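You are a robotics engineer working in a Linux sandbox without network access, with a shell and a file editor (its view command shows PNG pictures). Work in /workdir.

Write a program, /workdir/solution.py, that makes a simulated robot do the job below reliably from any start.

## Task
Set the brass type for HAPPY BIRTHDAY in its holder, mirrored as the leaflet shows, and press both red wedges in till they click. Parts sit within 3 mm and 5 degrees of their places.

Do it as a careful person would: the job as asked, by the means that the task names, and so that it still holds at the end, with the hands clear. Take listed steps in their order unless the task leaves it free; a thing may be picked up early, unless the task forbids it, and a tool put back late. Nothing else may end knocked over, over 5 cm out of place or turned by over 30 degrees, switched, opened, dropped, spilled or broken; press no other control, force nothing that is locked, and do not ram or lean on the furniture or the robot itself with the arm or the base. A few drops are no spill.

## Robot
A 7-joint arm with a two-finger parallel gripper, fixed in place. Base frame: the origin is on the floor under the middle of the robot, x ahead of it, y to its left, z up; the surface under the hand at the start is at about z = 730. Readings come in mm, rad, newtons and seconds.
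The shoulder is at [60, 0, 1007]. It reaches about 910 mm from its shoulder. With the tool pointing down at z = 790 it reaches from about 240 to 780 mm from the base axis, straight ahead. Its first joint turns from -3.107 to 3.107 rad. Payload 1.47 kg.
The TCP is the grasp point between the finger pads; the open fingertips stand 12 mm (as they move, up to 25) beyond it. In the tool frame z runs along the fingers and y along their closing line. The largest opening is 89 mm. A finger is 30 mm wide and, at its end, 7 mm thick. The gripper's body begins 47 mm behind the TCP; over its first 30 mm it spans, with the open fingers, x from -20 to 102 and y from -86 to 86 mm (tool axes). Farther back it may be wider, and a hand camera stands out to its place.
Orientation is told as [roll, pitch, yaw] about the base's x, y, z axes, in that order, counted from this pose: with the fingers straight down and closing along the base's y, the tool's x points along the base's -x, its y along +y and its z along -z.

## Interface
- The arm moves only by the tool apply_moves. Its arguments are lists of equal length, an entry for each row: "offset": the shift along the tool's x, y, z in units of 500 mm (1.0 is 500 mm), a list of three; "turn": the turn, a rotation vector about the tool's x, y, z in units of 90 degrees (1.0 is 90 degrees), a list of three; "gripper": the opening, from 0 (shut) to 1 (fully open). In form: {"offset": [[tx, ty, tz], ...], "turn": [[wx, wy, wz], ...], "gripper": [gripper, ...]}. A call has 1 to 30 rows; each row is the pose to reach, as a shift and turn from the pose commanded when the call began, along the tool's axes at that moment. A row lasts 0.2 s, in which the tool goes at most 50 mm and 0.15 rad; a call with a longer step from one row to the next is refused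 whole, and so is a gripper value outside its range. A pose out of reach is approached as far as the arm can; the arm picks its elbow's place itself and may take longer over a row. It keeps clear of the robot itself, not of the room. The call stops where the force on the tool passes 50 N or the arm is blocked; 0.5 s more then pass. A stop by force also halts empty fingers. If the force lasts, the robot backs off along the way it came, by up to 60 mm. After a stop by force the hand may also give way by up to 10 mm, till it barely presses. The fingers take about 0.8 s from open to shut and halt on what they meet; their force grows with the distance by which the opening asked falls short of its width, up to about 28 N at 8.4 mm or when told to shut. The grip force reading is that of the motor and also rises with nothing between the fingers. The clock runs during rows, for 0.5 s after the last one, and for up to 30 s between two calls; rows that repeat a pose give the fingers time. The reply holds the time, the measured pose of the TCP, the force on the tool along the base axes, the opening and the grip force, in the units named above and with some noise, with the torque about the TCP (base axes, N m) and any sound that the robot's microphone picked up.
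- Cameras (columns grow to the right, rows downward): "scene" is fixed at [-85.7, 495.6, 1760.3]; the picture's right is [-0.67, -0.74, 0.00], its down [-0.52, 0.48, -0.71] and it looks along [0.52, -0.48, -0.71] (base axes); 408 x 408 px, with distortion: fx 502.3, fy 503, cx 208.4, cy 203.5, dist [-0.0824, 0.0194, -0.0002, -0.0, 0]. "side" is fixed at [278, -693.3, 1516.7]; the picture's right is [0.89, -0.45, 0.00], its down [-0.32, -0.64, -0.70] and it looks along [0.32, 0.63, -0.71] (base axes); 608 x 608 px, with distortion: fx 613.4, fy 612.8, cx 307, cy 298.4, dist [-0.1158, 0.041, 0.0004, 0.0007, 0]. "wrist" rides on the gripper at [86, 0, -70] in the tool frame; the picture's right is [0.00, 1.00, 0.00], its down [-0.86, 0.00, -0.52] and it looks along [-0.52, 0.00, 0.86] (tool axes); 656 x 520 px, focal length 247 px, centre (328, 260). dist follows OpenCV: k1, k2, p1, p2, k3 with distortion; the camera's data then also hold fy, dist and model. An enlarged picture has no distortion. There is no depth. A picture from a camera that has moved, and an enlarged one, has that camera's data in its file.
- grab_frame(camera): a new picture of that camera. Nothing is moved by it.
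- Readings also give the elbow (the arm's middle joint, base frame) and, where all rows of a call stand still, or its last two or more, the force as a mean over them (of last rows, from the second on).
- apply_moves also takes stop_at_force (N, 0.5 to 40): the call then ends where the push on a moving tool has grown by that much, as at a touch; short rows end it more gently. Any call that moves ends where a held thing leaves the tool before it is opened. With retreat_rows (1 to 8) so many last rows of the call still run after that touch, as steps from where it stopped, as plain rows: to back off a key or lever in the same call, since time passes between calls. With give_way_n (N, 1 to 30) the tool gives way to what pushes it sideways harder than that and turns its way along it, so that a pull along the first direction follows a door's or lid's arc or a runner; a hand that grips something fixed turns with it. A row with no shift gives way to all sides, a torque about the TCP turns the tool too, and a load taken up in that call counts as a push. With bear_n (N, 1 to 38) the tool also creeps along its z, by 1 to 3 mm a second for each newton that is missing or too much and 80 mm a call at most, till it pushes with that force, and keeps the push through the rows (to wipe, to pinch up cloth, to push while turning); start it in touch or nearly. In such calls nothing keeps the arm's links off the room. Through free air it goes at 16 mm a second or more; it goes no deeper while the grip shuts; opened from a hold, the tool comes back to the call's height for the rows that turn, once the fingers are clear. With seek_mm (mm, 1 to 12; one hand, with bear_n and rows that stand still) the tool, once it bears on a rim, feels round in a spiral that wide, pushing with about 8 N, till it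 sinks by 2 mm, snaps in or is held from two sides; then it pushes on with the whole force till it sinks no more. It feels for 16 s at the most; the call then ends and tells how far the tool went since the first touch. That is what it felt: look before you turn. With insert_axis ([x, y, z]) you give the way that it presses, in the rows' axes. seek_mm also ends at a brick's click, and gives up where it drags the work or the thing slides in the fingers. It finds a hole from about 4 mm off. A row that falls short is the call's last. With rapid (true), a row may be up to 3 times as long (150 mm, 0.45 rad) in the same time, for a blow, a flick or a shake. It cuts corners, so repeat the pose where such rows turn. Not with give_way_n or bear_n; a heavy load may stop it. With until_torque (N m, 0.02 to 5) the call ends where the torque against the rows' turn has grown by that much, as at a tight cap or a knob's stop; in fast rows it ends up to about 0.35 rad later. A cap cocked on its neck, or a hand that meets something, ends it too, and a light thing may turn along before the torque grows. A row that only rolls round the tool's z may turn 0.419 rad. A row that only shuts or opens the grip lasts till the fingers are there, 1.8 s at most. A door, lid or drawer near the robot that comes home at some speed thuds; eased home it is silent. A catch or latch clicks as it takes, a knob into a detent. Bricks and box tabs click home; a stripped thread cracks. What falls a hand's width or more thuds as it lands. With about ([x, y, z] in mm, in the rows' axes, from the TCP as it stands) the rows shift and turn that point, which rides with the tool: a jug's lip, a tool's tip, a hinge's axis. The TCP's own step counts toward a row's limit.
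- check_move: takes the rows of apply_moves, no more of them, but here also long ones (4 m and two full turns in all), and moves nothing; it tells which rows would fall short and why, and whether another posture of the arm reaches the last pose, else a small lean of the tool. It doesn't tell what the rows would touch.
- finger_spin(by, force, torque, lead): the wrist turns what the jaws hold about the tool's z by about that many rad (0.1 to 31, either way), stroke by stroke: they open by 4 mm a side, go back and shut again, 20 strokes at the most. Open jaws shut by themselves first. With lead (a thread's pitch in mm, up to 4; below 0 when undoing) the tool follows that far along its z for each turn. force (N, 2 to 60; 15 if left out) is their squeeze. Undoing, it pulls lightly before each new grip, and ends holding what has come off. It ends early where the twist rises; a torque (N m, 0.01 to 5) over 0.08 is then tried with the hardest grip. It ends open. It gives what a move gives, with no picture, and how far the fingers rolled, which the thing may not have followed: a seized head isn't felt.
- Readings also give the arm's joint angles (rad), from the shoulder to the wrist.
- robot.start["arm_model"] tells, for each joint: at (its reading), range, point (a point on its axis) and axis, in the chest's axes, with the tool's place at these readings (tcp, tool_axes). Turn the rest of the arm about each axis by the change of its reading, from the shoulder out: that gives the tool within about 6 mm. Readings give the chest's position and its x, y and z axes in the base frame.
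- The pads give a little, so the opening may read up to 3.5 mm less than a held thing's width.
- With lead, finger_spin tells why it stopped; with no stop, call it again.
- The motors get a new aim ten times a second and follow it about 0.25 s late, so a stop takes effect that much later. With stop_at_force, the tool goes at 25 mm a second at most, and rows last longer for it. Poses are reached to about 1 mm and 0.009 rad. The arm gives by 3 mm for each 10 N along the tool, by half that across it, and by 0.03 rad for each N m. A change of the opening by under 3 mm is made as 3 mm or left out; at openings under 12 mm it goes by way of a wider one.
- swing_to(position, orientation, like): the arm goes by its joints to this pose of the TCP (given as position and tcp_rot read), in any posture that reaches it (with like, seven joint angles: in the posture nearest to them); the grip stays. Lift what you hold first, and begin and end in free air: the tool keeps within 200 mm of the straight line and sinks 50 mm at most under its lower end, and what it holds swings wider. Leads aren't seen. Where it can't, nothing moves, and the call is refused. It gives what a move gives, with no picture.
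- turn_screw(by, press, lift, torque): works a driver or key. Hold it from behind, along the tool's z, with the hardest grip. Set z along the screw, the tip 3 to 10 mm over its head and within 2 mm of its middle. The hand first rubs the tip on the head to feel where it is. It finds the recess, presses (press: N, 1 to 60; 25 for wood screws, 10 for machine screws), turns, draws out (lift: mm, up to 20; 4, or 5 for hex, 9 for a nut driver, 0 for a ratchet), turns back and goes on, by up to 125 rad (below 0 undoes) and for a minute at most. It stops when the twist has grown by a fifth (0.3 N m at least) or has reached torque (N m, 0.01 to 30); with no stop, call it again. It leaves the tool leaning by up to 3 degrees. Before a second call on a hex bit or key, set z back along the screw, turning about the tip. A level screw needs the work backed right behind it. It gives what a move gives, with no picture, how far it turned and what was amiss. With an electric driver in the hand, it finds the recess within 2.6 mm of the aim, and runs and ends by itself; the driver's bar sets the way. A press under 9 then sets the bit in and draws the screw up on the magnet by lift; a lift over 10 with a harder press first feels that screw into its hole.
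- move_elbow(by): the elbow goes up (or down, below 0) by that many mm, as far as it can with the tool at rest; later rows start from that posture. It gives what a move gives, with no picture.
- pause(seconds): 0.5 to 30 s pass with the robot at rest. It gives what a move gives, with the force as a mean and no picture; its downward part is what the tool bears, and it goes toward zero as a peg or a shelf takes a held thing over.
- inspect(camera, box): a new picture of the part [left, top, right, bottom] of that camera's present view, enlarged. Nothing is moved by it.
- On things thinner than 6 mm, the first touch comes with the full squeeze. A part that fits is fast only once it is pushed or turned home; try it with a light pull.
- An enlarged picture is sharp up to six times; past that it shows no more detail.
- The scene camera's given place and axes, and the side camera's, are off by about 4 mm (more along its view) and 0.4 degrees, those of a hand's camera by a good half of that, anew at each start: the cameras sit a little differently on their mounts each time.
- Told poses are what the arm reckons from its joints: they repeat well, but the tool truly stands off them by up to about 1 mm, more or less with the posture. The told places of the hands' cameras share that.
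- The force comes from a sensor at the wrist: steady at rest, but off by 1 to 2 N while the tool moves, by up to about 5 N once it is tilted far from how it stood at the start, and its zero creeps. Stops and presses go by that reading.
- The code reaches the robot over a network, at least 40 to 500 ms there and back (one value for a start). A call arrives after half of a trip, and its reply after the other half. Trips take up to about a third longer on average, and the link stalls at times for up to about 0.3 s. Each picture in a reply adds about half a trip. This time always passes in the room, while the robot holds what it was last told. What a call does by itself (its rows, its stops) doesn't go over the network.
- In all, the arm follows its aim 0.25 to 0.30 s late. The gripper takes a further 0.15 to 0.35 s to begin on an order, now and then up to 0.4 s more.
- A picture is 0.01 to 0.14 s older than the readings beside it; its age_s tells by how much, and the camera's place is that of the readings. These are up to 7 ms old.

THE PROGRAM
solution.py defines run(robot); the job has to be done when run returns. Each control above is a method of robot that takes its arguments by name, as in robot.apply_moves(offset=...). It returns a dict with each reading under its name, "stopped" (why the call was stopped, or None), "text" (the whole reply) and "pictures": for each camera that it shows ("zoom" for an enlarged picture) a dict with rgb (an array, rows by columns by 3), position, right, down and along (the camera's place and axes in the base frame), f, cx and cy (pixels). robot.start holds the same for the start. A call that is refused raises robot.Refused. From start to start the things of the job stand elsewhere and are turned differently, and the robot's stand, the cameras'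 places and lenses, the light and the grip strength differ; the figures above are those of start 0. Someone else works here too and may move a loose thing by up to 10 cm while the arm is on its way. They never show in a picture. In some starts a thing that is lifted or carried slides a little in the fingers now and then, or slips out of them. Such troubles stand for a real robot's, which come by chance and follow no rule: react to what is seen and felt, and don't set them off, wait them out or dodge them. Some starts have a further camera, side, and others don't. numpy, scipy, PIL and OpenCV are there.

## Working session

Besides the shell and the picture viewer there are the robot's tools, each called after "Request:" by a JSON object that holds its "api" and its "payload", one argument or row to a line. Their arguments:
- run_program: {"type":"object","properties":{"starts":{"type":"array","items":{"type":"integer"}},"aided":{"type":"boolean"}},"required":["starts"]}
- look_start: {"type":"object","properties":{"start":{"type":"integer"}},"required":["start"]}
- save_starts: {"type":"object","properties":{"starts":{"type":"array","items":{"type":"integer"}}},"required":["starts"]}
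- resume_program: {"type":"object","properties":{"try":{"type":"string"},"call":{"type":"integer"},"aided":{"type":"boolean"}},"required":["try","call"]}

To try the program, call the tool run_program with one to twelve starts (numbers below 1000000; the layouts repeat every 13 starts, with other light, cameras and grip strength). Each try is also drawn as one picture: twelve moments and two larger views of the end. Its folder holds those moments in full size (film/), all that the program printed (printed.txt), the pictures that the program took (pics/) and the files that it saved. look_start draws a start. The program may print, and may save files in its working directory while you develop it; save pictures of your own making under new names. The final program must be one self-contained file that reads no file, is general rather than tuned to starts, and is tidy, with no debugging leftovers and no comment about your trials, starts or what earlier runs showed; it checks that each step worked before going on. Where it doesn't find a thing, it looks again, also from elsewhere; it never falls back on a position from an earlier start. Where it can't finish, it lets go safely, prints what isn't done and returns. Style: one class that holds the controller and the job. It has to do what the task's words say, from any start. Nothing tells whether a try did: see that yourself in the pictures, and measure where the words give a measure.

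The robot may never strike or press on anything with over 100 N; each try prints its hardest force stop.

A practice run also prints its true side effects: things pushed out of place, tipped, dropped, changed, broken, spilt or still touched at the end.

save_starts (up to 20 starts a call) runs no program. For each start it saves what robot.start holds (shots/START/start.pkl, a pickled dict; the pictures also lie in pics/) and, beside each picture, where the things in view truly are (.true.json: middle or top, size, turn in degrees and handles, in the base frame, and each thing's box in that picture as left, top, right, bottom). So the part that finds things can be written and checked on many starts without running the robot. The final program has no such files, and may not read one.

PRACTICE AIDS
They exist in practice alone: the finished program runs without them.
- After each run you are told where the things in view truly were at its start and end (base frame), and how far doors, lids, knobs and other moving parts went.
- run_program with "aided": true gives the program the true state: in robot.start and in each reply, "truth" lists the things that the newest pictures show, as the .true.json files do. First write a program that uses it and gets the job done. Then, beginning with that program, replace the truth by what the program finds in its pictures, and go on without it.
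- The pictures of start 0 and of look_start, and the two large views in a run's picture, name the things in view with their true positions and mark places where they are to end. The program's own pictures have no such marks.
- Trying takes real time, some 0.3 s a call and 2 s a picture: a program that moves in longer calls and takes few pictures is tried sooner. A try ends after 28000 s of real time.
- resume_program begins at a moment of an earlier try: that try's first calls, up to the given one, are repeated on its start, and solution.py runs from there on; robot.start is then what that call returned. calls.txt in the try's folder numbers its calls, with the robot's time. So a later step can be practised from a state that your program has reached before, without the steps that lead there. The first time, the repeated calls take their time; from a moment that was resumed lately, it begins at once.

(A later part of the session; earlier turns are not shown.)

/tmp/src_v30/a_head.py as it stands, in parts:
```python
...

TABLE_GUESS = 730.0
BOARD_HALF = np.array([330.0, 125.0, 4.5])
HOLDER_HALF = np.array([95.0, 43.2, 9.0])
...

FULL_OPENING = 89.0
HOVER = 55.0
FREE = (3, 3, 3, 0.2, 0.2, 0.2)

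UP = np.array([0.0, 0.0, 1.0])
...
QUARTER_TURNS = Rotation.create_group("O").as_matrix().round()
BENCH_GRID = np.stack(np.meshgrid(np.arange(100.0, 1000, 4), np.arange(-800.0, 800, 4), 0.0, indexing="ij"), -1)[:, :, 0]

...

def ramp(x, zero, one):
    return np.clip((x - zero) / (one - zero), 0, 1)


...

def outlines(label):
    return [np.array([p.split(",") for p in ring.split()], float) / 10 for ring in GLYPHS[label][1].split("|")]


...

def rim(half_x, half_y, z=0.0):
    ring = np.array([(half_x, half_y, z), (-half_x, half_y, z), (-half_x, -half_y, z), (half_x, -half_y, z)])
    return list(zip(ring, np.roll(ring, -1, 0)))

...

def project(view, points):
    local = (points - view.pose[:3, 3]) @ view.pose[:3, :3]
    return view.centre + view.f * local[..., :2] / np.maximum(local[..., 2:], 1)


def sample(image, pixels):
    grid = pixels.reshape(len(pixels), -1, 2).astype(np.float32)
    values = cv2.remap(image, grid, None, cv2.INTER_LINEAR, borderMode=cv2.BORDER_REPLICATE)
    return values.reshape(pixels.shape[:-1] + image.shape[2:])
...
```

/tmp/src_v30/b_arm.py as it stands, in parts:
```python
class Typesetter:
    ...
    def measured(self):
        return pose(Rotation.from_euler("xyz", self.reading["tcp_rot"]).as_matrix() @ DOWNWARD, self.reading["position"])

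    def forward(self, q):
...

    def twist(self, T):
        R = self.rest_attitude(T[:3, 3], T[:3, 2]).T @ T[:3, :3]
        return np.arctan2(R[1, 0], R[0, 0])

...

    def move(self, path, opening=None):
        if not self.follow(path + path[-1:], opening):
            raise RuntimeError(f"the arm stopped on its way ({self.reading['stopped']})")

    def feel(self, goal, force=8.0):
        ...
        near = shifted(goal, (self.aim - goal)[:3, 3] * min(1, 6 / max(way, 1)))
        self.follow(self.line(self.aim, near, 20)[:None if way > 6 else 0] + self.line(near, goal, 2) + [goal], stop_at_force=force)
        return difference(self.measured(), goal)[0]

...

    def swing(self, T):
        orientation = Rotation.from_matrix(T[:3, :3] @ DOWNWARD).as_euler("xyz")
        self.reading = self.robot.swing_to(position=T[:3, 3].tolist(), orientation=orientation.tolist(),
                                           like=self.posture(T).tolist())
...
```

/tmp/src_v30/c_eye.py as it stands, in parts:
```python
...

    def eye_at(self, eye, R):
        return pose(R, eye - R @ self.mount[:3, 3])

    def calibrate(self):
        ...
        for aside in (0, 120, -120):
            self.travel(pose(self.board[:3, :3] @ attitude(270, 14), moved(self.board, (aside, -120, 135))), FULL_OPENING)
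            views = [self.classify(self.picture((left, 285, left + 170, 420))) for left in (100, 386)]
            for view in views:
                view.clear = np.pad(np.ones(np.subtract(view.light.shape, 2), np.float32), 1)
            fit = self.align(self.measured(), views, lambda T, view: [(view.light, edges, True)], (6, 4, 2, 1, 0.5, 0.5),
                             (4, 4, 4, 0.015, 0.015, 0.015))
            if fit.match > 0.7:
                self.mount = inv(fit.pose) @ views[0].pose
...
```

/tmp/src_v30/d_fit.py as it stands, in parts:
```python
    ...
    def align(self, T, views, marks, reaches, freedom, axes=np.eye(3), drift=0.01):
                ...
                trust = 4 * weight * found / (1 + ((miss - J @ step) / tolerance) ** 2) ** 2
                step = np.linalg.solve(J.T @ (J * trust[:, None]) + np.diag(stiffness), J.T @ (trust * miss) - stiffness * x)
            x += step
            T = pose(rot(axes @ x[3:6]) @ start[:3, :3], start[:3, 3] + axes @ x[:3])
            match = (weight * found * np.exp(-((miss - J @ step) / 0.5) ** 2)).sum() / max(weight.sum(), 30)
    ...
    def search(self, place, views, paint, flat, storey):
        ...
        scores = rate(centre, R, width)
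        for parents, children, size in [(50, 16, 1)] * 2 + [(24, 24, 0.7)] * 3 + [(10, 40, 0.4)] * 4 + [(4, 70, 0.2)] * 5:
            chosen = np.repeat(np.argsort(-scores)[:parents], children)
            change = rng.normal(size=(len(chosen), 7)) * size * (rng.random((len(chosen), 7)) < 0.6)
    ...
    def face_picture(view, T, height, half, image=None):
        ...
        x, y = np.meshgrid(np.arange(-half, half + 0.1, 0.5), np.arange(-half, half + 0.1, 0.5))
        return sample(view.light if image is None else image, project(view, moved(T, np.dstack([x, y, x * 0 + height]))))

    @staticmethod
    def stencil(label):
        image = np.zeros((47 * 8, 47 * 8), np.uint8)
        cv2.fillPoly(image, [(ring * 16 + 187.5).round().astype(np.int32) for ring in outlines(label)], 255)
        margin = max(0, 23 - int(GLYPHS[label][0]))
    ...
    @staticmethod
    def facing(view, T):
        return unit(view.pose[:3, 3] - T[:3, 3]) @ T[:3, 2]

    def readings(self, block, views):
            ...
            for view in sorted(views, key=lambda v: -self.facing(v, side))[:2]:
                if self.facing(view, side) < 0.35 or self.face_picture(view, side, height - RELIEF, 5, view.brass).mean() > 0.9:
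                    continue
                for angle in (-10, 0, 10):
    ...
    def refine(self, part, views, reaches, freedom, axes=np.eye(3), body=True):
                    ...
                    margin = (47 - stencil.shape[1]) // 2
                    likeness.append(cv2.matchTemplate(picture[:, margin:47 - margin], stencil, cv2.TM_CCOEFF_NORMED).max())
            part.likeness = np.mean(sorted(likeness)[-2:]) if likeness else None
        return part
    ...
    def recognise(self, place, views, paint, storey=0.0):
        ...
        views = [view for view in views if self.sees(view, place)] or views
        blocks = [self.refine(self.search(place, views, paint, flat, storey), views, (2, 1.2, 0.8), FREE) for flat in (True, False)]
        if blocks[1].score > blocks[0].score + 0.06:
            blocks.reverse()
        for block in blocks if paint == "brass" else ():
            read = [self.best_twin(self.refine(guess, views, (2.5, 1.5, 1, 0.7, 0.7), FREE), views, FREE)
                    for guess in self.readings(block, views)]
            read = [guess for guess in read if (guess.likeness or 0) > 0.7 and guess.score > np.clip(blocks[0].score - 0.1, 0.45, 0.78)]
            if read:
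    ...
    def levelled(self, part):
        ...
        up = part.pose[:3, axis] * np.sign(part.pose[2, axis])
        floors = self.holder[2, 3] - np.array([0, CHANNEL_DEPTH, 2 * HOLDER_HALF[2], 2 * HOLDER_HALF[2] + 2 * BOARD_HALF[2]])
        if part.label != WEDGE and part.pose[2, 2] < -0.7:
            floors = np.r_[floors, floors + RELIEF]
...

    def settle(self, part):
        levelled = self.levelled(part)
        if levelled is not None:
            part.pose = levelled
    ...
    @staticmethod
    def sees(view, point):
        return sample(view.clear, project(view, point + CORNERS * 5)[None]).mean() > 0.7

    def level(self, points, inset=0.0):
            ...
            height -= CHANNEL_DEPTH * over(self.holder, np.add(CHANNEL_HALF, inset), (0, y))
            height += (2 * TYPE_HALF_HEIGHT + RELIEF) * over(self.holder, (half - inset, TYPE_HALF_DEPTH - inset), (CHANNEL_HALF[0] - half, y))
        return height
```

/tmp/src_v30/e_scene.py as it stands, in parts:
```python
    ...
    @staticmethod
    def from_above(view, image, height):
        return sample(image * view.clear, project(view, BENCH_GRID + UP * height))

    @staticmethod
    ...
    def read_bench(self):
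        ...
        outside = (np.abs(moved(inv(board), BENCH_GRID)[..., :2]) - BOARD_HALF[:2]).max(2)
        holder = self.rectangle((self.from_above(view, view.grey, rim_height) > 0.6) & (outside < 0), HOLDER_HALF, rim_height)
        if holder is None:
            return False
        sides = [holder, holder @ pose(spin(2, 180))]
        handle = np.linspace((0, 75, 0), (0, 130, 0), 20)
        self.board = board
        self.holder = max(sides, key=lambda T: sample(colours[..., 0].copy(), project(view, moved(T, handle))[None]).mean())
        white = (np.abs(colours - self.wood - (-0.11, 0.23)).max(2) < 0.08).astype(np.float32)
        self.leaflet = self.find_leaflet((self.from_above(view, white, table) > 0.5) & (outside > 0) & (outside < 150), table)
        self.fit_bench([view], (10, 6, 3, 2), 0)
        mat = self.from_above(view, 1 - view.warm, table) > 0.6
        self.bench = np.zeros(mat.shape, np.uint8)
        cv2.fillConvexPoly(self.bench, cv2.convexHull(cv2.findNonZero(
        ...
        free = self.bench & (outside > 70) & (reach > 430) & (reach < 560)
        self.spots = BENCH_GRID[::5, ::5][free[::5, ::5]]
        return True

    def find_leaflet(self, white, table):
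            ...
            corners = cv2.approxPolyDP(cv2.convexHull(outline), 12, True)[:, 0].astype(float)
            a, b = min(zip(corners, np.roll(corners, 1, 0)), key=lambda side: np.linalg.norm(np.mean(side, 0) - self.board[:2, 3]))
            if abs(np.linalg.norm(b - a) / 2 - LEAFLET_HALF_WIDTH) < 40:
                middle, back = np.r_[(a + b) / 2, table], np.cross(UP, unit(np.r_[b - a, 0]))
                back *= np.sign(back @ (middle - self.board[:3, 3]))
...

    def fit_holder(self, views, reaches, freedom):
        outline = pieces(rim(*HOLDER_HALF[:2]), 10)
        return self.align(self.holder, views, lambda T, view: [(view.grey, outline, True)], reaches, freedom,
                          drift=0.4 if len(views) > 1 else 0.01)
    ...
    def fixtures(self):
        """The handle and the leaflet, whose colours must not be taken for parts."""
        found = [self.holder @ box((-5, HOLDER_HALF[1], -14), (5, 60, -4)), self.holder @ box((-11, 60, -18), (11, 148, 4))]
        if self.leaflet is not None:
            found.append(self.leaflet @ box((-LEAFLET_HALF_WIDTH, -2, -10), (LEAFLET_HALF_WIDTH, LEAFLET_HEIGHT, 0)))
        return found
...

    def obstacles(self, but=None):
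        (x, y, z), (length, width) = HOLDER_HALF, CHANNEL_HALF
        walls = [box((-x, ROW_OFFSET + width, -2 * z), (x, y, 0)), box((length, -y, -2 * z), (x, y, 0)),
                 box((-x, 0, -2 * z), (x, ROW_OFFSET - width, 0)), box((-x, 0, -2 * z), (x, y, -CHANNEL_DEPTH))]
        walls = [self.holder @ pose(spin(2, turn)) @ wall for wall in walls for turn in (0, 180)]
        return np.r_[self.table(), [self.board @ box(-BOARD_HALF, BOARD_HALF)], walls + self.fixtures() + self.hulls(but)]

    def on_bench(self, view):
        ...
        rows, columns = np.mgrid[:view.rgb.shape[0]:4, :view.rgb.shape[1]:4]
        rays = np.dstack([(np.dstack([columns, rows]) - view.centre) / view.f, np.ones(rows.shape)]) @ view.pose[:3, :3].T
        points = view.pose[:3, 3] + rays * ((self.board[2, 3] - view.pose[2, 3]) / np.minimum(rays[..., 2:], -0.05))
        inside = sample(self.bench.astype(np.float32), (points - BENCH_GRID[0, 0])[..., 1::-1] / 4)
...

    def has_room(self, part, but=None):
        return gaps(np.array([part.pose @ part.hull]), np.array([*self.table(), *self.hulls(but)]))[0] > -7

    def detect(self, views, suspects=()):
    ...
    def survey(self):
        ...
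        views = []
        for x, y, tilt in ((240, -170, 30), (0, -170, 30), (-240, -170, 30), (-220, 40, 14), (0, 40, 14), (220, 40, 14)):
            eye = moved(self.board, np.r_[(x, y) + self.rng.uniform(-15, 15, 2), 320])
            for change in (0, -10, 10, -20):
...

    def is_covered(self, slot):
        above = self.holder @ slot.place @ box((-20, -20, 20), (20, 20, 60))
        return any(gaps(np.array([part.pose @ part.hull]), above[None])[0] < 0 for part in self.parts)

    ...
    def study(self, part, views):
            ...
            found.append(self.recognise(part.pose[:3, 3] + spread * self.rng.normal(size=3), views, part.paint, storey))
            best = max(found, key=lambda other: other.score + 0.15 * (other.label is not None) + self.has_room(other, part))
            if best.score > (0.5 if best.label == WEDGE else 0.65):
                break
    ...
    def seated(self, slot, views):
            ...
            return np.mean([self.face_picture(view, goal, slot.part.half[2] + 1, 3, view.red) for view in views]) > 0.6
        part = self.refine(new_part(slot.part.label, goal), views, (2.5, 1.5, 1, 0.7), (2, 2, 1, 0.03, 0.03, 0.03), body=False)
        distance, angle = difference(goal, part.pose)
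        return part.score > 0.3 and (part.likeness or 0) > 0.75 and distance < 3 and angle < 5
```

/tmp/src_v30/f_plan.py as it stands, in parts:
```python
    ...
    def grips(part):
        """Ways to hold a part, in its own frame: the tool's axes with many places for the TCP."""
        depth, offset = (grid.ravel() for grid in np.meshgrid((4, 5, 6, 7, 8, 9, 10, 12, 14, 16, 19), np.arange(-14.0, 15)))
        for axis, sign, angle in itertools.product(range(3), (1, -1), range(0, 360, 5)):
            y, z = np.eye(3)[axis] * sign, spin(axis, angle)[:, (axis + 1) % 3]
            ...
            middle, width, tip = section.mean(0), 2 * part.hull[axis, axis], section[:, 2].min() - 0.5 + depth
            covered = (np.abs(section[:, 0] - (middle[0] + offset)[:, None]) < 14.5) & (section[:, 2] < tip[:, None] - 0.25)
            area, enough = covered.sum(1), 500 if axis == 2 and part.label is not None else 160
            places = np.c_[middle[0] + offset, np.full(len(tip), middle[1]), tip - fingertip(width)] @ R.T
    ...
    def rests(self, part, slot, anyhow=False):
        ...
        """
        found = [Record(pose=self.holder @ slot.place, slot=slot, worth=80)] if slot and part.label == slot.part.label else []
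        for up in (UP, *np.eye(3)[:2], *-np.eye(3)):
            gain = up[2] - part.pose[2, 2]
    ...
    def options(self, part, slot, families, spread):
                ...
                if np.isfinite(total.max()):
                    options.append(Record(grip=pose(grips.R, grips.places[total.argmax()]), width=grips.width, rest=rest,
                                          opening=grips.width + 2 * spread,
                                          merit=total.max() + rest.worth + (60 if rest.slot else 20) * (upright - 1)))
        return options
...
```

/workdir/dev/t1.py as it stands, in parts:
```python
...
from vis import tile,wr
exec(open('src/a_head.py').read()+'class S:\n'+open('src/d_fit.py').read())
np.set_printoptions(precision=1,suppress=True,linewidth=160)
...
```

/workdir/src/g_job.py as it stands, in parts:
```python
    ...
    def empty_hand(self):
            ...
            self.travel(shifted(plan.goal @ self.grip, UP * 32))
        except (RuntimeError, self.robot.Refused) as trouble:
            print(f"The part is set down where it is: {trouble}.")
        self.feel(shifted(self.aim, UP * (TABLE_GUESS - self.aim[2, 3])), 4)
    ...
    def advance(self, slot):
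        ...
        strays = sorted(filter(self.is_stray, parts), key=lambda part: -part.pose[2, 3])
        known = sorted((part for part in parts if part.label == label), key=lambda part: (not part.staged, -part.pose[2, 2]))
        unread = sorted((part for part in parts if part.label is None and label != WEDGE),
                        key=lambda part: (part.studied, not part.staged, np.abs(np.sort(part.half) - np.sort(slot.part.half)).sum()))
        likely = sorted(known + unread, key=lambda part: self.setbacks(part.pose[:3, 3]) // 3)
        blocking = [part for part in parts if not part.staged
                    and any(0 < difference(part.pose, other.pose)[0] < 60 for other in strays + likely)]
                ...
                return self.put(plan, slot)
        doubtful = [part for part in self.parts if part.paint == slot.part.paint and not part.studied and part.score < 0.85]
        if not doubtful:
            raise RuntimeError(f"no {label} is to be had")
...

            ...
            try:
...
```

```bash
cd /workdir && cat > /tmp/e.py <<'E'
from sub import sub, between
A,B,C,D,E,F,G=['src/'+n for n in ('a_head.py','b_arm.py','c_eye.py','d_fit.py','e_scene.py','f_plan.py','g_job.py')]
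# ---- head
sub(A,'''BENCH_GRID = np.stack(np.meshgrid(np.arange(100.0, 1000, 4), np.arange(-800.0, 800, 4), 0.0, indexing="ij"), -1)[:, :, 0]''',
'''BENCH_GRID = np.moveaxis(np.mgrid[100.0:1000:4, -800:800:4, 0:1][..., 0], 0, -1)''')
sub(A,'''FULL_OPENING = 89.0
HOVER = 55.0
FREE = (3, 3, 3, 0.2, 0.2, 0.2)
''','''FULL_OPENING = 89.0
HOVER = 55.0
FREE = (3, 3, 3, 0.2, 0.2, 0.2)  # The doubt in shift and turn about a part that may lie in any way.
''')
sub(A,'''TABLE_GUESS = 730.0
''','''# Sizes and colours of the things on the bench; their places come from the pictures.
TABLE_GUESS = 730.0
''')
sub(A,'''def ramp(x, zero, one):
''','''def ramp(x, zero, one):
    """Rises from 0 to 1 between two values."""
''')
sub(A,'''def outlines(label):
''','''def outlines(label):
    """The closed outlines of a letter as it shows on the face of its type."""
''')
sub(A,'''def rim(half_x, half_y, z=0.0):
    ring = np.array([(half_x, half_y, z), (-half_x, half_y, z), (-half_x, -half_y, z), (half_x, -half_y, z)])
''','''def rim(half_x, half_y):
    """The four sides of a rectangle."""
    ring = np.array([(half_x, half_y, 0), (-half_x, half_y, 0), (-half_x, -half_y, 0), (half_x, -half_y, 0)])
''')
sub(A,'''def project(view, points):
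''','''def project(view, points):
    """The pixels at which a picture shows points."""
''')
sub(A,'''def sample(image, pixels):
''','''def sample(image, pixels):
    """An image's values at pixels, interpolated."""
''')
# ---- arm
sub(B,'''        return pose(Rotation.from_euler("xyz", self.reading["tcp_rot"]).as_matrix() @ DOWNWARD, self.reading["position"])
''','''        """The tool's pose by the last reading."""
        R = Rotation.from_euler("xyz", self.reading["tcp_rot"]).as_matrix()
        return pose(R @ DOWNWARD, self.reading["position"])
''')
sub(B,'''    def twist(self, T):
''','''    def twist(self, T):
        """How far a pose winds the last joint from its middle."""
''')
sub(B,'''    def move(self, path, opening=None):
''','''    def move(self, path, opening=None):
        """Runs through poses in free air, and fails if the arm does not get there."""
''')
sub(B,'''        self.follow(self.line(self.aim, near, 20)[:None if way > 6 else 0] + self.line(near, goal, 2) + [goal], stop_at_force=force)
''','''        approach = self.line(self.aim, near, 20) if way > 6 else []
        self.follow(approach + self.line(near, goal, 2) + [goal], stop_at_force=force)
''')
sub(B,'''    def swing(self, T):
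''','''    def swing(self, T):
        """Goes to a pose by the joints, into the usual posture."""
''')
# ---- eye
sub(C,'''    def eye_at(self, eye, R):
''','''    def eye_at(self, eye, R):
        """The tool's pose with the given axes that puts the camera at a point."""
''')
sub(C,'''            self.travel(pose(self.board[:3, :3] @ attitude(270, 14), moved(self.board, (aside, -120, 135))), FULL_OPENING)
''','''            self.travel(self.board @ pose(attitude(270, 14), (aside, -120, 135)), FULL_OPENING)
''')
sub(C,'''            fit = self.align(self.measured(), views, lambda T, view: [(view.light, edges, True)], (6, 4, 2, 1, 0.5, 0.5),
                             (4, 4, 4, 0.015, 0.015, 0.015))
''','''            fit = self.align(self.measured(), views, lambda T, view: [(view.light, edges, True)],
                             (6, 4, 2, 1, 0.5, 0.5), (4, 4, 4, 0.015, 0.015, 0.015))
''')
# ---- fit
sub(D,'''                step = np.linalg.solve(J.T @ (J * trust[:, None]) + np.diag(stiffness), J.T @ (trust * miss) - stiffness * x)
''','''                step = np.linalg.solve(J.T @ (J * trust[:, None]) + np.diag(stiffness),
                                       J.T @ (trust * miss) - stiffness * x)
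''')
sub(D,'''        for parents, children, size in [(50, 16, 1)] * 2 + [(24, 24, 0.7)] * 3 + [(10, 40, 0.4)] * 4 + [(4, 70, 0.2)] * 5:
''','''        generations = [(50, 16, 1)] * 2 + [(24, 24, 0.7)] * 3 + [(10, 40, 0.4)] * 4 + [(4, 70, 0.2)] * 5
        for parents, children, size in generations:
''')
sub(D,'''        return sample(view.light if image is None else image, project(view, moved(T, np.dstack([x, y, x * 0 + height]))))
''','''        plane = moved(T, np.dstack([x, y, np.full_like(x, height)]))
        return sample(view.light if image is None else image, project(view, plane))
''')
sub(D,'''    def stencil(label):
''','''    def stencil(label):
        """A letter as face_picture would draw it."""
''')
sub(D,'''    def facing(view, T):
''','''    def facing(view, T):
        """How squarely a picture shows the face of a part at T."""
''')
sub(D,'''                if self.facing(view, side) < 0.35 or self.face_picture(view, side, height - RELIEF, 5, view.brass).mean() > 0.9:
''','''                if self.facing(view, side) < 0.35 \\
                        or self.face_picture(view, side, height - RELIEF, 5, view.brass).mean() > 0.9:
''')
sub(D,'''                    likeness.append(cv2.matchTemplate(picture[:, margin:47 - margin], stencil, cv2.TM_CCOEFF_NORMED).max())
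''','''                    picture = picture[:, margin:47 - margin]
                    likeness.append(cv2.matchTemplate(picture, stencil, cv2.TM_CCOEFF_NORMED).max())
''')
sub(D,'''        blocks = [self.refine(self.search(place, views, paint, flat, storey), views, (2, 1.2, 0.8), FREE) for flat in (True, False)]
''','''        blocks = [self.refine(self.search(place, views, paint, flat, storey), views, (2, 1.2, 0.8), FREE)
                  for flat in (True, False)]
''')
sub(D,'''        for block in blocks if paint == "brass" else ():
''','''        least = np.clip(blocks[0].score - 0.1, 0.45, 0.78)
        for block in blocks if paint == "brass" else ():
''')
sub(D,'''guess.score > np.clip(blocks[0].score - 0.1, 0.45, 0.78)]''','''guess.score > least]''')
sub(D,'''        floors = self.holder[2, 3] - np.array([0, CHANNEL_DEPTH, 2 * HOLDER_HALF[2], 2 * HOLDER_HALF[2] + 2 * BOARD_HALF[2]])
''','''        depths = np.array([0, CHANNEL_DEPTH, 2 * HOLDER_HALF[2], 2 * HOLDER_HALF[2] + 2 * BOARD_HALF[2]])
        floors = self.holder[2, 3] - depths
''')
sub(D,'''    def settle(self, part):
''','''    def settle(self, part):
        """Notes whether a part rests on one of its sides, and if so makes its pose exact."""
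''')
sub(D,'''    def sees(view, point):
''','''    def sees(view, point):
        """Whether a point is in a picture and not behind the hand."""
''')
sub(D,'''            height += (2 * TYPE_HALF_HEIGHT + RELIEF) * over(self.holder, (half - inset, TYPE_HALF_DEPTH - inset), (CHANNEL_HALF[0] - half, y))
''','''            on_type = over(self.holder, (half - inset, TYPE_HALF_DEPTH - inset), (CHANNEL_HALF[0] - half, y))
            height += (2 * TYPE_HALF_HEIGHT + RELIEF) * on_type
''')
# ---- scene
sub(E,'''    def from_above(view, image, height):
''','''    def from_above(view, image, height):
        """A map of the bench from a picture, true for things at the given height."""
''')
sub(E,'''        holder = self.rectangle((self.from_above(view, view.grey, rim_height) > 0.6) & (outside < 0), HOLDER_HALF, rim_height)
''','''        steel = (self.from_above(view, view.grey, rim_height) > 0.6) & (outside < 0)
        holder = self.rectangle(steel, HOLDER_HALF, rim_height)
''')
sub(E,'''        handle = np.linspace((0, 75, 0), (0, 130, 0), 20)
''','''        handle, redness = np.linspace((0, 75, 0), (0, 130, 0), 20), colours[..., 0].copy()
''')
sub(E,'''sample(colours[..., 0].copy(), project(view, moved(T, handle))[None]).mean())''','''sample(redness, project(view, moved(T, handle))[None]).mean())''')
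sub(E,'''        self.leaflet = self.find_leaflet((self.from_above(view, white, table) > 0.5) & (outside > 0) & (outside < 150), table)
        self.fit_bench([view], (10, 6, 3, 2), 0)
        mat = self.from_above(view, 1 - view.warm, table) > 0.6
''','''        paper = (self.from_above(view, white, table) > 0.5) & (outside > 0) & (outside < 150)
        self.leaflet = self.find_leaflet(paper, table)
        self.fit_bench([view], (10, 6, 3, 2), 0)
        self.map_bench(view, table, outside)
        return True

    def map_bench(self, view, table, outside):
        """Notes where parts may lie and where they can be stood; outside maps the distance from the board."""
        mat = self.from_above(view, 1 - view.warm, table) > 0.6
''')
sub(E,'''        self.spots = BENCH_GRID[::5, ::5][free[::5, ::5]]
        return True
''','''        self.spots = BENCH_GRID[::5, ::5][free[::5, ::5]]
''')
sub(E,'''            a, b = min(zip(corners, np.roll(corners, 1, 0)), key=lambda side: np.linalg.norm(np.mean(side, 0) - self.board[:2, 3]))
''','''            a, b = min(zip(corners, np.roll(corners, 1, 0)),
                       key=lambda side: np.linalg.norm(np.mean(side, 0) - self.board[:2, 3]))
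''')
sub(E,'''    def fit_holder(self, views, reaches, freedom):
''','''    def fit_holder(self, views, reaches, freedom):
        """Fits the outline of the holder's rim."""
''')
sub(E,'''        found = [self.holder @ box((-5, HOLDER_HALF[1], -14), (5, 60, -4)), self.holder @ box((-11, 60, -18), (11, 148, 4))]
''','''        found = [self.holder @ box((-5, HOLDER_HALF[1], -14), (5, 60, -4)),
                 self.holder @ box((-11, 60, -18), (11, 148, 4))]
''')
sub(E,'''    def obstacles(self, but=None):
''','''    def obstacles(self, but=None):
        """The boxes of everything that the hand has to keep off, with the table first."""
''')
sub(E,'''        return np.r_[self.table(), [self.board @ box(-BOARD_HALF, BOARD_HALF)], walls + self.fixtures() + self.hulls(but)]
''','''        board = self.board @ box(-BOARD_HALF, BOARD_HALF)
        return np.r_[self.table(), [board] + walls + self.fixtures() + self.hulls(but)]
''')
sub(E,'''        rays = np.dstack([(np.dstack([columns, rows]) - view.centre) / view.f, np.ones(rows.shape)]) @ view.pose[:3, :3].T
''','''        slopes = (np.dstack([columns, rows]) - view.centre) / view.f
        rays = np.dstack([slopes, np.ones(rows.shape)]) @ view.pose[:3, :3].T
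''')
sub(E,'''    def has_room(self, part, but=None):
''','''    def has_room(self, part, but=None):
        """Whether a part could be where it is said to be, beside those that are known."""
''')
sub(E,'''        for x, y, tilt in ((240, -170, 30), (0, -170, 30), (-240, -170, 30), (-220, 40, 14), (0, 40, 14), (220, 40, 14)):
''','''        for x, y, tilt in [(x, -170, 30) for x in (240, 0, -240)] + [(x, 40, 14) for x in (-220, 0, 220)]:
''')
sub(E,'''    def is_covered(self, slot):
''','''    def is_covered(self, slot):
        """Whether a loose part lies above a slot."""
''')
sub(E,'''            best = max(found, key=lambda other: other.score + 0.15 * (other.label is not None) + self.has_room(other, part))
''','''            best = max(found, key=lambda fit: fit.score + 0.15 * (fit.label is not None) + self.has_room(fit, part))
''')
sub(E,'''        part = self.refine(new_part(slot.part.label, goal), views, (2.5, 1.5, 1, 0.7), (2, 2, 1, 0.03, 0.03, 0.03), body=False)
''','''        freedom = (2, 2, 1, 0.03, 0.03, 0.03)
        part = self.refine(new_part(slot.part.label, goal), views, (2.5, 1.5, 1, 0.7), freedom, body=False)
''')
# ---- plan
sub(F,'''        depth, offset = (grid.ravel() for grid in np.meshgrid((4, 5, 6, 7, 8, 9, 10, 12, 14, 16, 19), np.arange(-14.0, 15)))
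''','''        depths, offsets = (4, 5, 6, 7, 8, 9, 10, 12, 14, 16, 19), np.arange(-14.0, 15)
        depth, offset = (grid.ravel() for grid in np.meshgrid(depths, offsets))
''')
sub(F,'''            covered = (np.abs(section[:, 0] - (middle[0] + offset)[:, None]) < 14.5) & (section[:, 2] < tip[:, None] - 0.25)
''','''            between = np.abs(section[:, 0] - (middle[0] + offset)[:, None]) < 14.5
            covered = between & (section[:, 2] < tip[:, None] - 0.25)
''')
sub(F,'''        found = [Record(pose=self.holder @ slot.place, slot=slot, worth=80)] if slot and part.label == slot.part.label else []
''','''        found = []
        if slot and part.label == slot.part.label:
            found.append(Record(pose=self.holder @ slot.place, slot=slot, worth=80))
''')
sub(F,'''                    options.append(Record(grip=pose(grips.R, grips.places[total.argmax()]), width=grips.width, rest=rest,
                                          opening=grips.width + 2 * spread,
''','''                    options.append(Record(grip=pose(grips.R, grips.places[total.argmax()]), rest=rest,
                                          width=grips.width, opening=grips.width + 2 * spread,
''')
# ---- job
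sub(G,'''        known = sorted((part for part in parts if part.label == label), key=lambda part: (not part.staged, -part.pose[2, 2]))
''','''        known = sorted((part for part in parts if part.label == label),
                       key=lambda part: (not part.staged, -part.pose[2, 2]))
''')
sub(G,'''                        key=lambda part: (part.studied, not part.staged, np.abs(np.sort(part.half) - np.sort(slot.part.half)).sum()))
''','''                        key=lambda part: (part.studied, not part.staged,
                                          np.abs(np.sort(part.half) - np.sort(slot.part.half)).sum()))
''')
sub(G,'''        doubtful = [part for part in self.parts if part.paint == slot.part.paint and not part.studied and part.score < 0.85]
''','''        doubtful = [part for part in self.parts
                    if part.paint == slot.part.paint and not part.studied and part.score < 0.85]
''')
sub(G,'''        tools = [self.holder @ slot.place @ pose(attitude(yaw), (-2.5, 0, slot.part.half[2] + fingertip(0))) for yaw in (90, 270)]
''','''        top = (-2.5, 0, slot.part.half[2] + fingertip(0))
        tools = [self.holder @ slot.place @ pose(attitude(yaw), top) for yaw in (90, 270)]
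''')
sub(G,'''            self.travel(self.eye_at(moved(self.holder, (aside, 20, 230)), self.holder[:3, :3] @ attitude(270, 20)), FULL_OPENING)
''','''            self.travel(self.holder @ self.eye_at(np.array([aside, 20, 230]), attitude(270, 20)), FULL_OPENING)
''')
sub(G,'''    def work(self):
''','''    def work(self):
        """Does the job, starting afresh after each trouble, until one slot has had too many."""
''')
sub(G,'''        except (RuntimeError, self.robot.Refused) as trouble:
            print(f"The hand could not be cleared: {trouble}.")''','''        except Exception as trouble:
            print(f"The hand could not be cleared: {trouble}.")''')
E
PYTHONPATH=. python /tmp/e.py && awk 'length>120 {print FILENAME":"FNR": "$0}' src/*.py; python build.py && python - <<'E'
import numpy as np
import solution as s
old=np.stack(np.meshgrid(np.arange(100.0, 1000, 4), np.arange(-800.0, 800, 4), 0.0, indexing="ij"), -1)[:, :, 0]
print(old.shape, s.BENCH_GRID.shape, np.abs(old-s.BENCH_GRID).max(), s.BENCH_GRID.dtype, s.BENCH_GRID.flags.c_contiguous)
E
grep -n "rim(" src/*.py dev/log.py
```

```text
(225, 400, 3) (225, 400, 3) 0.0 float64 False
src/a_head.py:201:def rim(half_x, half_y):
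src/e_scene.py:83:        outline = pieces(rim(*HOLDER_HALF[:2]), 10)
```

```bash
cd /workdir && cat > /tmp/e.py <<'E'
from sub import sub
sub('src/a_head.py','''BENCH_GRID = np.moveaxis(np.mgrid[100.0:1000:4, -800:800:4, 0:1][..., 0], 0, -1)''',
'''BENCH_GRID = np.array([[(x, y, 0.0) for y in range(-800, 800, 4)] for x in range(100, 1000, 4)])''')
E
PYTHONPATH=. python /tmp/e.py && python build.py && python - <<'E'
import numpy as np, ast, builtins, re
import solution as s
old=np.stack(np.meshgrid(np.arange(100.0, 1000, 4), np.arange(-800.0, 800, 4), 0.0, indexing="ij"), -1)[:, :, 0]
print(old.shape, s.BENCH_GRID.shape, np.abs(old-s.BENCH_GRID).max(), s.BENCH_GRID.dtype, s.BENCH_GRID.flags.c_contiguous)
src=open('solution.py').read(); t=ast.parse(src)
# unused definitions / attributes
for n in ast.walk(t):
    if isinstance(n,ast.FunctionDef) and len(re.findall(r'\b'+n.name+r'\b',src))<2: print('unused def',n.name)
for n in t.body:
    if isinstance(n,ast.Assign):
        for x in ast.walk(n.targets[0]):
            if isinstance(x,ast.Name) and len(re.findall(r'\b'+x.id+r'\b',src))<2: print('unused const',x.id)
for f in ast.walk(t):
    if isinstance(f,ast.FunctionDef):
        st={x.id for x in ast.walk(f) if isinstance(x,ast.Name) and isinstance(x.ctx,ast.Store)}|{a.arg for a in f.args.args}
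        ld={x.id for x in ast.walk(f) if isinstance(x,ast.Name) and isinstance(x.ctx,ast.Load)}
        if st-ld-{'_'}: print(f.name,'unused',st-ld-{'_'})
for f in t.body+[m for c in t.body if isinstance(c,ast.ClassDef) for m in c.body]:
    if isinstance(f,ast.FunctionDef):
        st={x.id for x in ast.walk(f) if isinstance(x,ast.Name) and isinstance(x.ctx,ast.Store)}|{x.arg for x in ast.walk(f) if isinstance(x,ast.arg)}|{x.name for x in ast.walk(f) if isinstance(x,(ast.FunctionDef,ast.ExceptHandler))}
        ld={x.id for x in ast.walk(f) if isinstance(x,ast.Name) and isinstance(x.ctx,ast.Load)}
        bad=[x for x in ld-st if not hasattr(s,x) and not hasattr(builtins,x)]
        if bad: print(f.name,'undefined',bad)
E
python build.py dev/log.py; cp -r src /tmp/src_v31
```

```text
(225, 400, 3) (225, 400, 3) 0.0 float64 True
unused def run
unused def __init__
```

Request:
{"api": "run_program", "payload": {
  "starts": [1300,1302,1310,1311,1312,1301,1309]
}}

```text
start 1300: the program ran to its end; ended at 988 s after 619 calls; force stops 0; side effects: none; picture: runs/031_start1300/film.png
truly, at the start (base frame, mm): star type middle [511.0, -305.0, 751.0], turned 174.0 degrees; letter h type middle [672.0, 153.0, 751.0], turned 13.0 degrees; letter a type middle [522.0, -403.0, 751.0], turned 10.0 degrees; letter p type middle [764.0, -278.0, 739.0], turned 179.0 degrees; letter p type middle [574.0, 122.0, 751.0], turned -154.0 degrees; letter y type middle [528.0, 181.0, 751.0], turned -58.0 degrees; star type middle [609.0, -431.0, 751.0], turned 118.0 degrees; letter b type middle [735.0, 70.0, 751.0], turned -28.0 degrees; letter i type middle [733.0, -321.0, 751.0], turned 138.0 degrees; letter r type middle [580.0, -343.0, 751.0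], turned -27.0 degrees; letter t type middle [599.0, 63.0, 751.0], turned 137.0 degrees; letter h type middle [507.0, 94.0, 751.0], turned -127.0 degrees; letter d type middle [759.0, 168.0, 746.0], turned 131.0 degrees; letter a type middle [690.0, -284.0, 751.0], turned 80.0 degrees; letter y type middle [643.0, -251.0, 751.0], turned -55.0 degrees; locking wedge middle [610.0, 12.0, 746.0], turned -93.0 degrees
truly, at the end (base frame, mm): star type middle [607.0, -177.0, 759.0], turned 90.0 degrees; letter h type middle [608.0, -153.0, 759.0], turned -90.0 degrees; letter a type middle [608.0, -132.0, 759.0], turned -90.0 degrees; letter p type middle [608.0, -93.0, 759.0], turned -90.0 degrees; letter p type middle [608.0, -112.0, 759.0], turned -90.0 degrees; letter y type middle [564.0, -46.0, 759.0], turned -90.0 degrees; star type middle [609.0, -50.0, 759.0], turned -90.0 degrees; letter b type middle [564.0, -181.0, 759.0], turned -90.0 degrees; letter i type middle [564.0, -165.0, 759.0], turned 90.0 degrees; letter r type middle [564.0, -149.0, 759.0], turned -90.0 degrees; letter t type middle [564.0, -129.0, 759.0], turned -90.0 degrees; letter h type middle [564.0, -109.0, 759.0], turned -90.0 degrees; letter d type middle [564.0, -88.0, 759.0], turned -90.0 degrees; letter a type middle [564.0, -67.0, 759.0], turned -90.0 degrees; letter y type middle [608.0, -74.0, 759.0], turned -90.0 degrees; locking wedge middle [564.0, -27.0, 757.0], turned 90.0 degrees
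Starting afresh: the arm stopped on its way (stopped in row 22: the held thing left the tool; the commanded pose is now the measured one).
Starting afresh: the arm stopped on its way (stopped in row 13: the held thing left the tool; the commanded pose is now the measured one).
Starting afresh: the fingers did not get hold of a part as planned.
Starting afresh: the arm stopped on its way (stopped in row 8: the held thing left the tool; the commanded pose is now the measured one).
Both rows are set and locked.
#################

start 1302: the program ran to its end; ended at 893 s after 577 calls; force stops 0; side effects: none; picture: runs/031_start1302/film.png
truly, at the start (base frame, mm): star type middle [705.0, -157.0, 751.0], turned -65.0 degrees; letter h type middle [637.0, 442.0, 751.0], turned -60.0 degrees; letter a type middle [520.0, 40.0, 741.0], turned 22.0 degrees; letter p type middle [644.0, 313.0, 751.0], turned -48.0 degrees; letter p type middle [745.0, 497.0, 739.0], turned -89.0 degrees; letter y type middle [550.0, 417.0, 751.0], turned -58.0 degrees; star type middle [559.0, -155.0, 751.0], turned 81.0 degrees; letter b type middle [723.0, 358.0, 751.0], turned 165.0 degrees; letter i type middle [706.0, -22.0, 751.0], turned -102.0 degrees; letter r type middle [549.0, 287.0, 751.0], turned -126.0 degrees; letter t type middle [784.0, 312.0, 751.0], turned 89.0 degrees; letter h type middle [788.0, 466.0, 751.0], turned -36.0 degrees; letter d type middle [562.0, 167.0, 751.0], turned 100.0 degrees; letter a type middle [772.0, -17.0, 751.0], turned 15.0 degrees; letter y type middle [647.0, -69.0, 751.0], turned 62.0 degrees; locking wedge middle [630.0, -13.0, 746.0], turned -87.0 degrees
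truly, at the end (base frame, mm): star type middle [657.0, 74.0, 759.0], turned -90.0 degrees; letter h type middle [613.0, 141.0, 759.0], turned -90.0 degrees; letter a type middle [614.0, 183.0, 759.0], turned -90.0 degrees; letter p type middle [658.0, 139.0, 759.0], turned -90.0 degrees; letter p type middle [658.0, 157.0, 759.0], turned -90.0 degrees; letter y type middle [658.0, 177.0, 759.0], turned -90.0 degrees; star type middle [658.0, 201.0, 759.0], turned -90.0 degrees; letter b type middle [614.0, 70.0, 759.0], turned -90.0 degrees; letter i type middle [613.0, 86.0, 759.0], turned 90.0 degrees; letter r type middle [613.0, 102.0, 759.0], turned -90.0 degrees; letter t type middle [614.0, 121.0, 759.0], turned -90.0 degrees; letter h type middle [658.0, 98.0, 759.0], turned -90.0 degrees; letter d type middle [614.0, 162.0, 759.0], turned -90.0 degrees; letter a type middle [657.0, 119.0, 759.0], turned -90.0 degrees; letter y type middle [614.0, 204.0, 759.0], turned -90.0 degrees; locking wedge middle [614.0, 223.0, 757.0], turned 90.0 degrees
Starting afresh: the fingers did not get hold of a part as planned.
Starting afresh: the part does not stand in its slot.
Both rows are set and locked.
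#################

start 1310: the program ran to its end; ended at 1033 s after 612 calls; force stops 0; side effects: none; picture: runs/031_start1310/film.png
truly, at the start (base frame, mm): star type middle [499.0, -149.0, 751.0], turned 104.0 degrees; letter h type middle [534.0, 367.0, 751.0], turned -125.0 degrees; letter a type middle [589.0, -224.0, 751.0], turned 132.0 degrees; letter p type middle [635.0, -30.0, 751.0], turned -110.0 degrees; letter p type middle [508.0, 175.0, 751.0], turned -63.0 degrees; letter y type middle [732.0, 450.0, 743.0], turned 168.0 degrees; star type middle [695.0, -145.0, 751.0], turned 88.0 degrees; letter b type middle [700.0, 315.0, 751.0], turned -92.0 degrees; letter i type middle [693.0, -29.0, 751.0], turned 89.0 degrees; letter r type middle [519.0, -66.0, 751.0], turned -6.0 degrees; letter t type middle [690.0, 269.0, 751.0], turned 107.0 degrees; letter h type middle [639.0, 456.0, 740.0], turned 70.0 degrees; letter d type middle [670.0, 453.0, 740.0], turned -85.0 degrees; letter a type middle [716.0, -82.0, 751.0], turned 117.0 degrees; letter y type middle [620.0, -125.0, 751.0], turned 5.0 degrees; locking wedge middle [613.0, 273.0, 746.0], turned 31.0 degrees
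truly, at the end (base frame, mm): star type middle [608.0, 23.0, 759.0], turned -90.0 degrees; letter h type middle [608.0, 47.0, 759.0], turned -90.0 degrees; letter a type middle [563.0, 133.0, 759.0], turned -90.0 degrees; letter p type middle [608.0, 107.0, 759.0], turned -90.0 degrees; letter p type middle [608.0, 89.0, 759.0], turned -90.0 degrees; letter y type middle [564.0, 154.0, 759.0], turned -90.0 degrees; star type middle [608.0, 151.0, 759.0], turned -90.0 degrees; letter b type middle [563.0, 20.0, 759.0], turned -90.0 degrees; letter i type middle [564.0, 35.0, 759.0], turned 90.0 degrees; letter r type middle [564.0, 51.0, 759.0], turned -90.0 degrees; letter t type middle [563.0, 71.0, 759.0], turned -90.0 degrees; letter h type middle [564.0, 91.0, 759.0], turned -90.0 degrees; letter d type middle [564.0, 112.0, 759.0], turned -90.0 degrees; letter a type middle [608.0, 69.0, 759.0], turned -90.0 degrees; letter y type middle [608.0, 127.0, 759.0], turned -90.0 degrees; locking wedge middle [564.0, 173.0, 757.0], turned -90.0 degrees
Starting afresh: the arm stopped on its way (stopped in row 6: the held thing left the tool; the commanded pose is now the measured one).
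Starting afresh: the arm stopped on its way (stopped in row 4: the held thing left the tool; the commanded pose is now the measured one).
Both rows are set and locked.
#################

start 1311: the program ran to its end; ended at 812 s after 552 calls; force stops 0; side effects: none; picture: runs/031_start1311/film.png
truly, at the start (base frame, mm): star type middle [483.0, -36.0, 747.0], turned 42.0 degrees; letter h type middle [480.0, 32.0, 745.0], turned 87.0 degrees; letter a type middle [473.0, -196.0, 741.0], turned 157.0 degrees; letter p type middle [707.0, -191.0, 751.0], turned 96.0 degrees; letter p type middle [511.0, 172.0, 751.0], turned 104.0 degrees; letter y type middle [693.0, 323.0, 751.0], turned 5.0 degrees; star type middle [686.0, -350.0, 746.0], turned 60.0 degrees; letter b type middle [738.0, 192.0, 751.0], turned -179.0 degrees; letter i type middle [624.0, -152.0, 751.0], turned 99.0 degrees; letter r type middle [607.0, -321.0, 751.0], turned 22.0 degrees; letter t type middle [759.0, 108.0, 739.0], turned 0.0 degrees; letter h type middle [502.0, 319.0, 751.0], turned -138.0 degrees; letter d type middle [772.0, 289.0, 743.0], turned 92.0 degrees; letter a type middle [666.0, -161.0, 751.0], turned 96.0 degrees; letter y type middle [620.0, -225.0, 751.0], turned 5.0 degrees; locking wedge middle [688.0, 185.0, 746.0], turned -67.0 degrees
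truly, at the end (base frame, mm): star type middle [608.0, -77.0, 759.0], turned 90.0 degrees; letter h type middle [564.0, -9.0, 759.0], turned -90.0 degrees; letter a type middle [564.0, 33.0, 759.0], turned -90.0 degrees; letter p type middle [608.0, 7.0, 759.0], turned -90.0 degrees; letter p type middle [608.0, -11.0, 759.0], turned -90.0 degrees; letter y type middle [563.0, 54.0, 759.0], turned -90.0 degrees; star type middle [608.0, 51.0, 759.0], turned -90.0 degrees; letter b type middle [563.0, -81.0, 759.0], turned -90.0 degrees; letter i type middle [564.0, -65.0, 759.0], turned -90.0 degrees; letter r type middle [564.0, -49.0, 759.0], turned -90.0 degrees; letter t type middle [564.0, -29.0, 759.0], turned -90.0 degrees; letter h type middle [608.0, -53.0, 759.0], turned -90.0 degrees; letter d type middle [564.0, 12.0, 759.0], turned -90.0 degrees; letter a type middle [608.0, -31.0, 759.0], turned -90.0 degrees; letter y type middle [608.0, 27.0, 759.0], turned -90.0 degrees; locking wedge middle [564.0, 73.0, 757.0], turned -90.0 degrees
Starting afresh: a part is not where it was.
Both rows are set and locked.
#################

start 1312: the program ran to its end; ended at 1192 s after 567 calls; force stops 0; side effects: none; picture: runs/031_start1312/film.png
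truly, at the start (base frame, mm): star type middle [766.0, -255.0, 743.0], turned -97.0 degrees; letter h type middle [498.0, 253.0, 751.0], turned 126.0 degrees; letter a type middle [566.0, -270.0, 751.0], turned -116.0 degrees; letter p type middle [624.0, -77.0, 751.0], turned 95.0 degrees; letter p type middle [584.0, 386.0, 747.0], turned 28.0 degrees; letter y type middle [511.0, 151.0, 751.0], turned -147.0 degrees; star type middle [512.0, -91.0, 751.0], turned -23.0 degrees; letter b type middle [655.0, 223.0, 751.0], turned 94.0 degrees; letter i type middle [757.0, -133.0, 736.0], turned 180.0 degrees; letter r type middle [476.0, -227.0, 740.0], turned 47.0 degrees; letter t type middle [736.0, 170.0, 751.0], turned -147.0 degrees; letter h type middle [531.0, 361.0, 751.0], turned -1.0 degrees; letter d type middle [715.0, 331.0, 751.0], turned -117.0 degrees; letter a type middle [610.0, 205.0, 751.0], turned 40.0 degrees; letter y type middle [620.0, -175.0, 751.0], turned 5.0 degrees; locking wedge middle [755.0, -78.0, 737.0], turned 2.0 degrees
truly, at the end (base frame, mm): star type middle [608.0, 100.0, 759.0], turned -90.0 degrees; letter h type middle [564.0, 41.0, 759.0], turned -90.0 degrees; letter a type middle [608.0, 19.0, 759.0], turned -90.0 degrees; letter p type middle [608.0, 39.0, 759.0], turned -90.0 degrees; letter p type middle [608.0, 57.0, 759.0], turned -90.0 degrees; letter y type middle [564.0, 104.0, 759.0], turned -90.0 degrees; star type middle [608.0, -27.0, 759.0], turned 90.0 degrees; letter b type middle [564.0, -31.0, 759.0], turned -90.0 degrees; letter i type middle [564.0, -15.0, 759.0], turned -90.0 degrees; letter r type middle [564.0, 1.0, 759.0], turned -90.0 degrees; letter t type middle [564.0, 21.0, 759.0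], turned -90.0 degrees; letter h type middle [608.0, -3.0, 759.0], turned -90.0 degrees; letter d type middle [564.0, 62.0, 759.0], turned -90.0 degrees; letter a type middle [564.0, 83.0, 759.0], turned -90.0 degrees; letter y type middle [608.0, 77.0, 759.0], turned -90.0 degrees; locking wedge middle [564.0, 123.0, 757.0], turned -90.0 degrees
Starting afresh: a part is not where it was.
Both rows are set and locked.
#################

start 1301: the program ran to its end; ended at 743 s after 509 calls; force stops 0; side effects: none; picture: runs/031_start1301/film.png
truly, at the start (base frame, mm): star type middle [511.0, 50.0, 751.0], turned -55.0 degrees; letter h type middle [502.0, 471.0, 751.0], turned -78.0 degrees; letter a type middle [637.0, -204.0, 741.0], turned -125.0 degrees; letter p type middle [653.0, -33.0, 751.0], turned -137.0 degrees; letter p type middle [473.0, 378.0, 743.0], turned 86.0 degrees; letter y type middle [512.0, 335.0, 751.0], turned -9.0 degrees; star type middle [602.0, -160.0, 751.0], turned 27.0 degrees; letter b type middle [629.0, 315.0, 751.0], turned 43.0 degrees; letter i type middle [612.0, -8.0, 751.0], turned 158.0 degrees; letter r type middle [503.0, 198.0, 751.0], turned -45.0 degrees; letter t type middle [565.0, 341.0, 751.0], turned -3.0 degrees; letter h type middle [560.0, 406.0, 751.0], turned -115.0 degrees; letter d type middle [562.0, 450.0, 751.0], turned 94.0 degrees; letter a type middle [737.0, -4.0, 751.0], turned 42.0 degrees; letter y type middle [738.0, -68.0, 751.0], turned -179.0 degrees; locking wedge middle [737.0, 292.0, 746.0], turned 4.0 degrees
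truly, at the end (base frame, mm): star type middle [608.0, 201.0, 759.0], turned -90.0 degrees; letter h type middle [564.0, 141.0, 759.0], turned -90.0 degrees; letter a type middle [563.0, 183.0, 759.0], turned -90.0 degrees; letter p type middle [608.0, 139.0, 759.0], turned -90.0 degrees; letter p type middle [608.0, 157.0, 759.0], turned -90.0 degrees; letter y type middle [608.0, 177.0, 759.0], turned -90.0 degrees; star type middle [608.0, 73.0, 759.0], turned 90.0 degrees; letter b type middle [563.0, 70.0, 759.0], turned -90.0 degrees; letter i type middle [564.0, 85.0, 759.0], turned -90.0 degrees; letter r type middle [563.0, 101.0, 759.0], turned -90.0 degrees; letter t type middle [563.0, 121.0, 759.0], turned -90.0 degrees; letter h type middle [608.0, 98.0, 759.0], turned -90.0 degrees; letter d type middle [563.0, 162.0, 759.0], turned -90.0 degrees; letter a type middle [607.0, 119.0, 759.0], turned -90.0 degrees; letter y type middle [563.0, 204.0, 759.0], turned -90.0 degrees; locking wedge middle [564.0, 223.0, 757.0], turned -90.0 degrees
Starting afresh: the arm stopped on its way (stopped in row 4: the held thing left the tool; the commanded pose is now the measured one).
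Starting afresh: the arm stopped on its way (stopped in row 6: the held thing left the tool; the commanded pose is now the measured one).
Both rows are set and locked.
#################

start 1309: the program ran to its end; ended at 646 s after 403 calls; force stops 0; side effects: none; picture: runs/031_start1309/film.png
truly, at the start (base frame, mm): star type middle [718.0, -208.0, 751.0], turned 46.0 degrees; letter h type middle [628.0, 327.0, 751.0], turned 171.0 degrees; letter a type middle [561.0, -268.0, 751.0], turned -41.0 degrees; letter p type middle [678.0, -90.0, 751.0], turned 25.0 degrees; letter p type middle [498.0, 124.0, 751.0], turned 48.0 degrees; letter y type middle [620.0, 371.0, 751.0], turned -1.0 degrees; star type middle [510.0, -201.0, 751.0], turned 50.0 degrees; letter b type middle [569.0, 206.0, 751.0], turned 178.0 degrees; letter i type middle [660.0, -166.0, 751.0], turned -25.0 degrees; letter r type middle [510.0, -98.0, 751.0], turned 11.0 degrees; letter t type middle [732.0, 213.0, 751.0], turned -26.0 degrees; letter h type middle [509.0, 58.0, 751.0], turned -57.0 degrees; letter d type middle [739.0, 271.0, 751.0], turned -173.0 degrees; letter a type middle [713.0, -136.0, 751.0], turned -146.0 degrees; letter y type middle [585.0, -142.0, 751.0], turned 0.0 degrees; locking wedge middle [657.0, 160.0, 746.0], turned -93.0 degrees
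truly, at the end (base frame, mm): star type middle [608.0, -27.0, 759.0], turned 90.0 degrees; letter h type middle [563.0, 41.0, 759.0], turned -90.0 degrees; letter a type middle [608.0, 19.0, 759.0], turned -90.0 degrees; letter p type middle [608.0, 57.0, 759.0], turned -90.0 degrees; letter p type middle [608.0, 39.0, 759.0], turned -90.0 degrees; letter y type middle [608.0, 77.0, 759.0], turned -90.0 degrees; star type middle [608.0, 101.0, 759.0], turned 90.0 degrees; letter b type middle [564.0, -30.0, 759.0], turned -90.0 degrees; letter i type middle [564.0, -15.0, 759.0], turned 90.0 degrees; letter r type middle [564.0, 1.0, 759.0], turned -90.0 degrees; letter t type middle [563.0, 21.0, 759.0], turned -90.0 degrees; letter h type middle [607.0, -3.0, 759.0], turned -90.0 degrees; letter d type middle [563.0, 62.0, 759.0], turned -90.0 degrees; letter a type middle [563.0, 83.0, 759.0], turned -90.0 degrees; letter y type middle [564.0, 104.0, 759.0], turned -90.0 degrees; locking wedge middle [564.0, 123.0, 757.0], turned -90.0 degrees
Starting afresh: the arm stopped on its way (stopped in row 5: the held thing left the tool; the commanded pose is now the measured one).
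Both rows are set and locked.
#################
```

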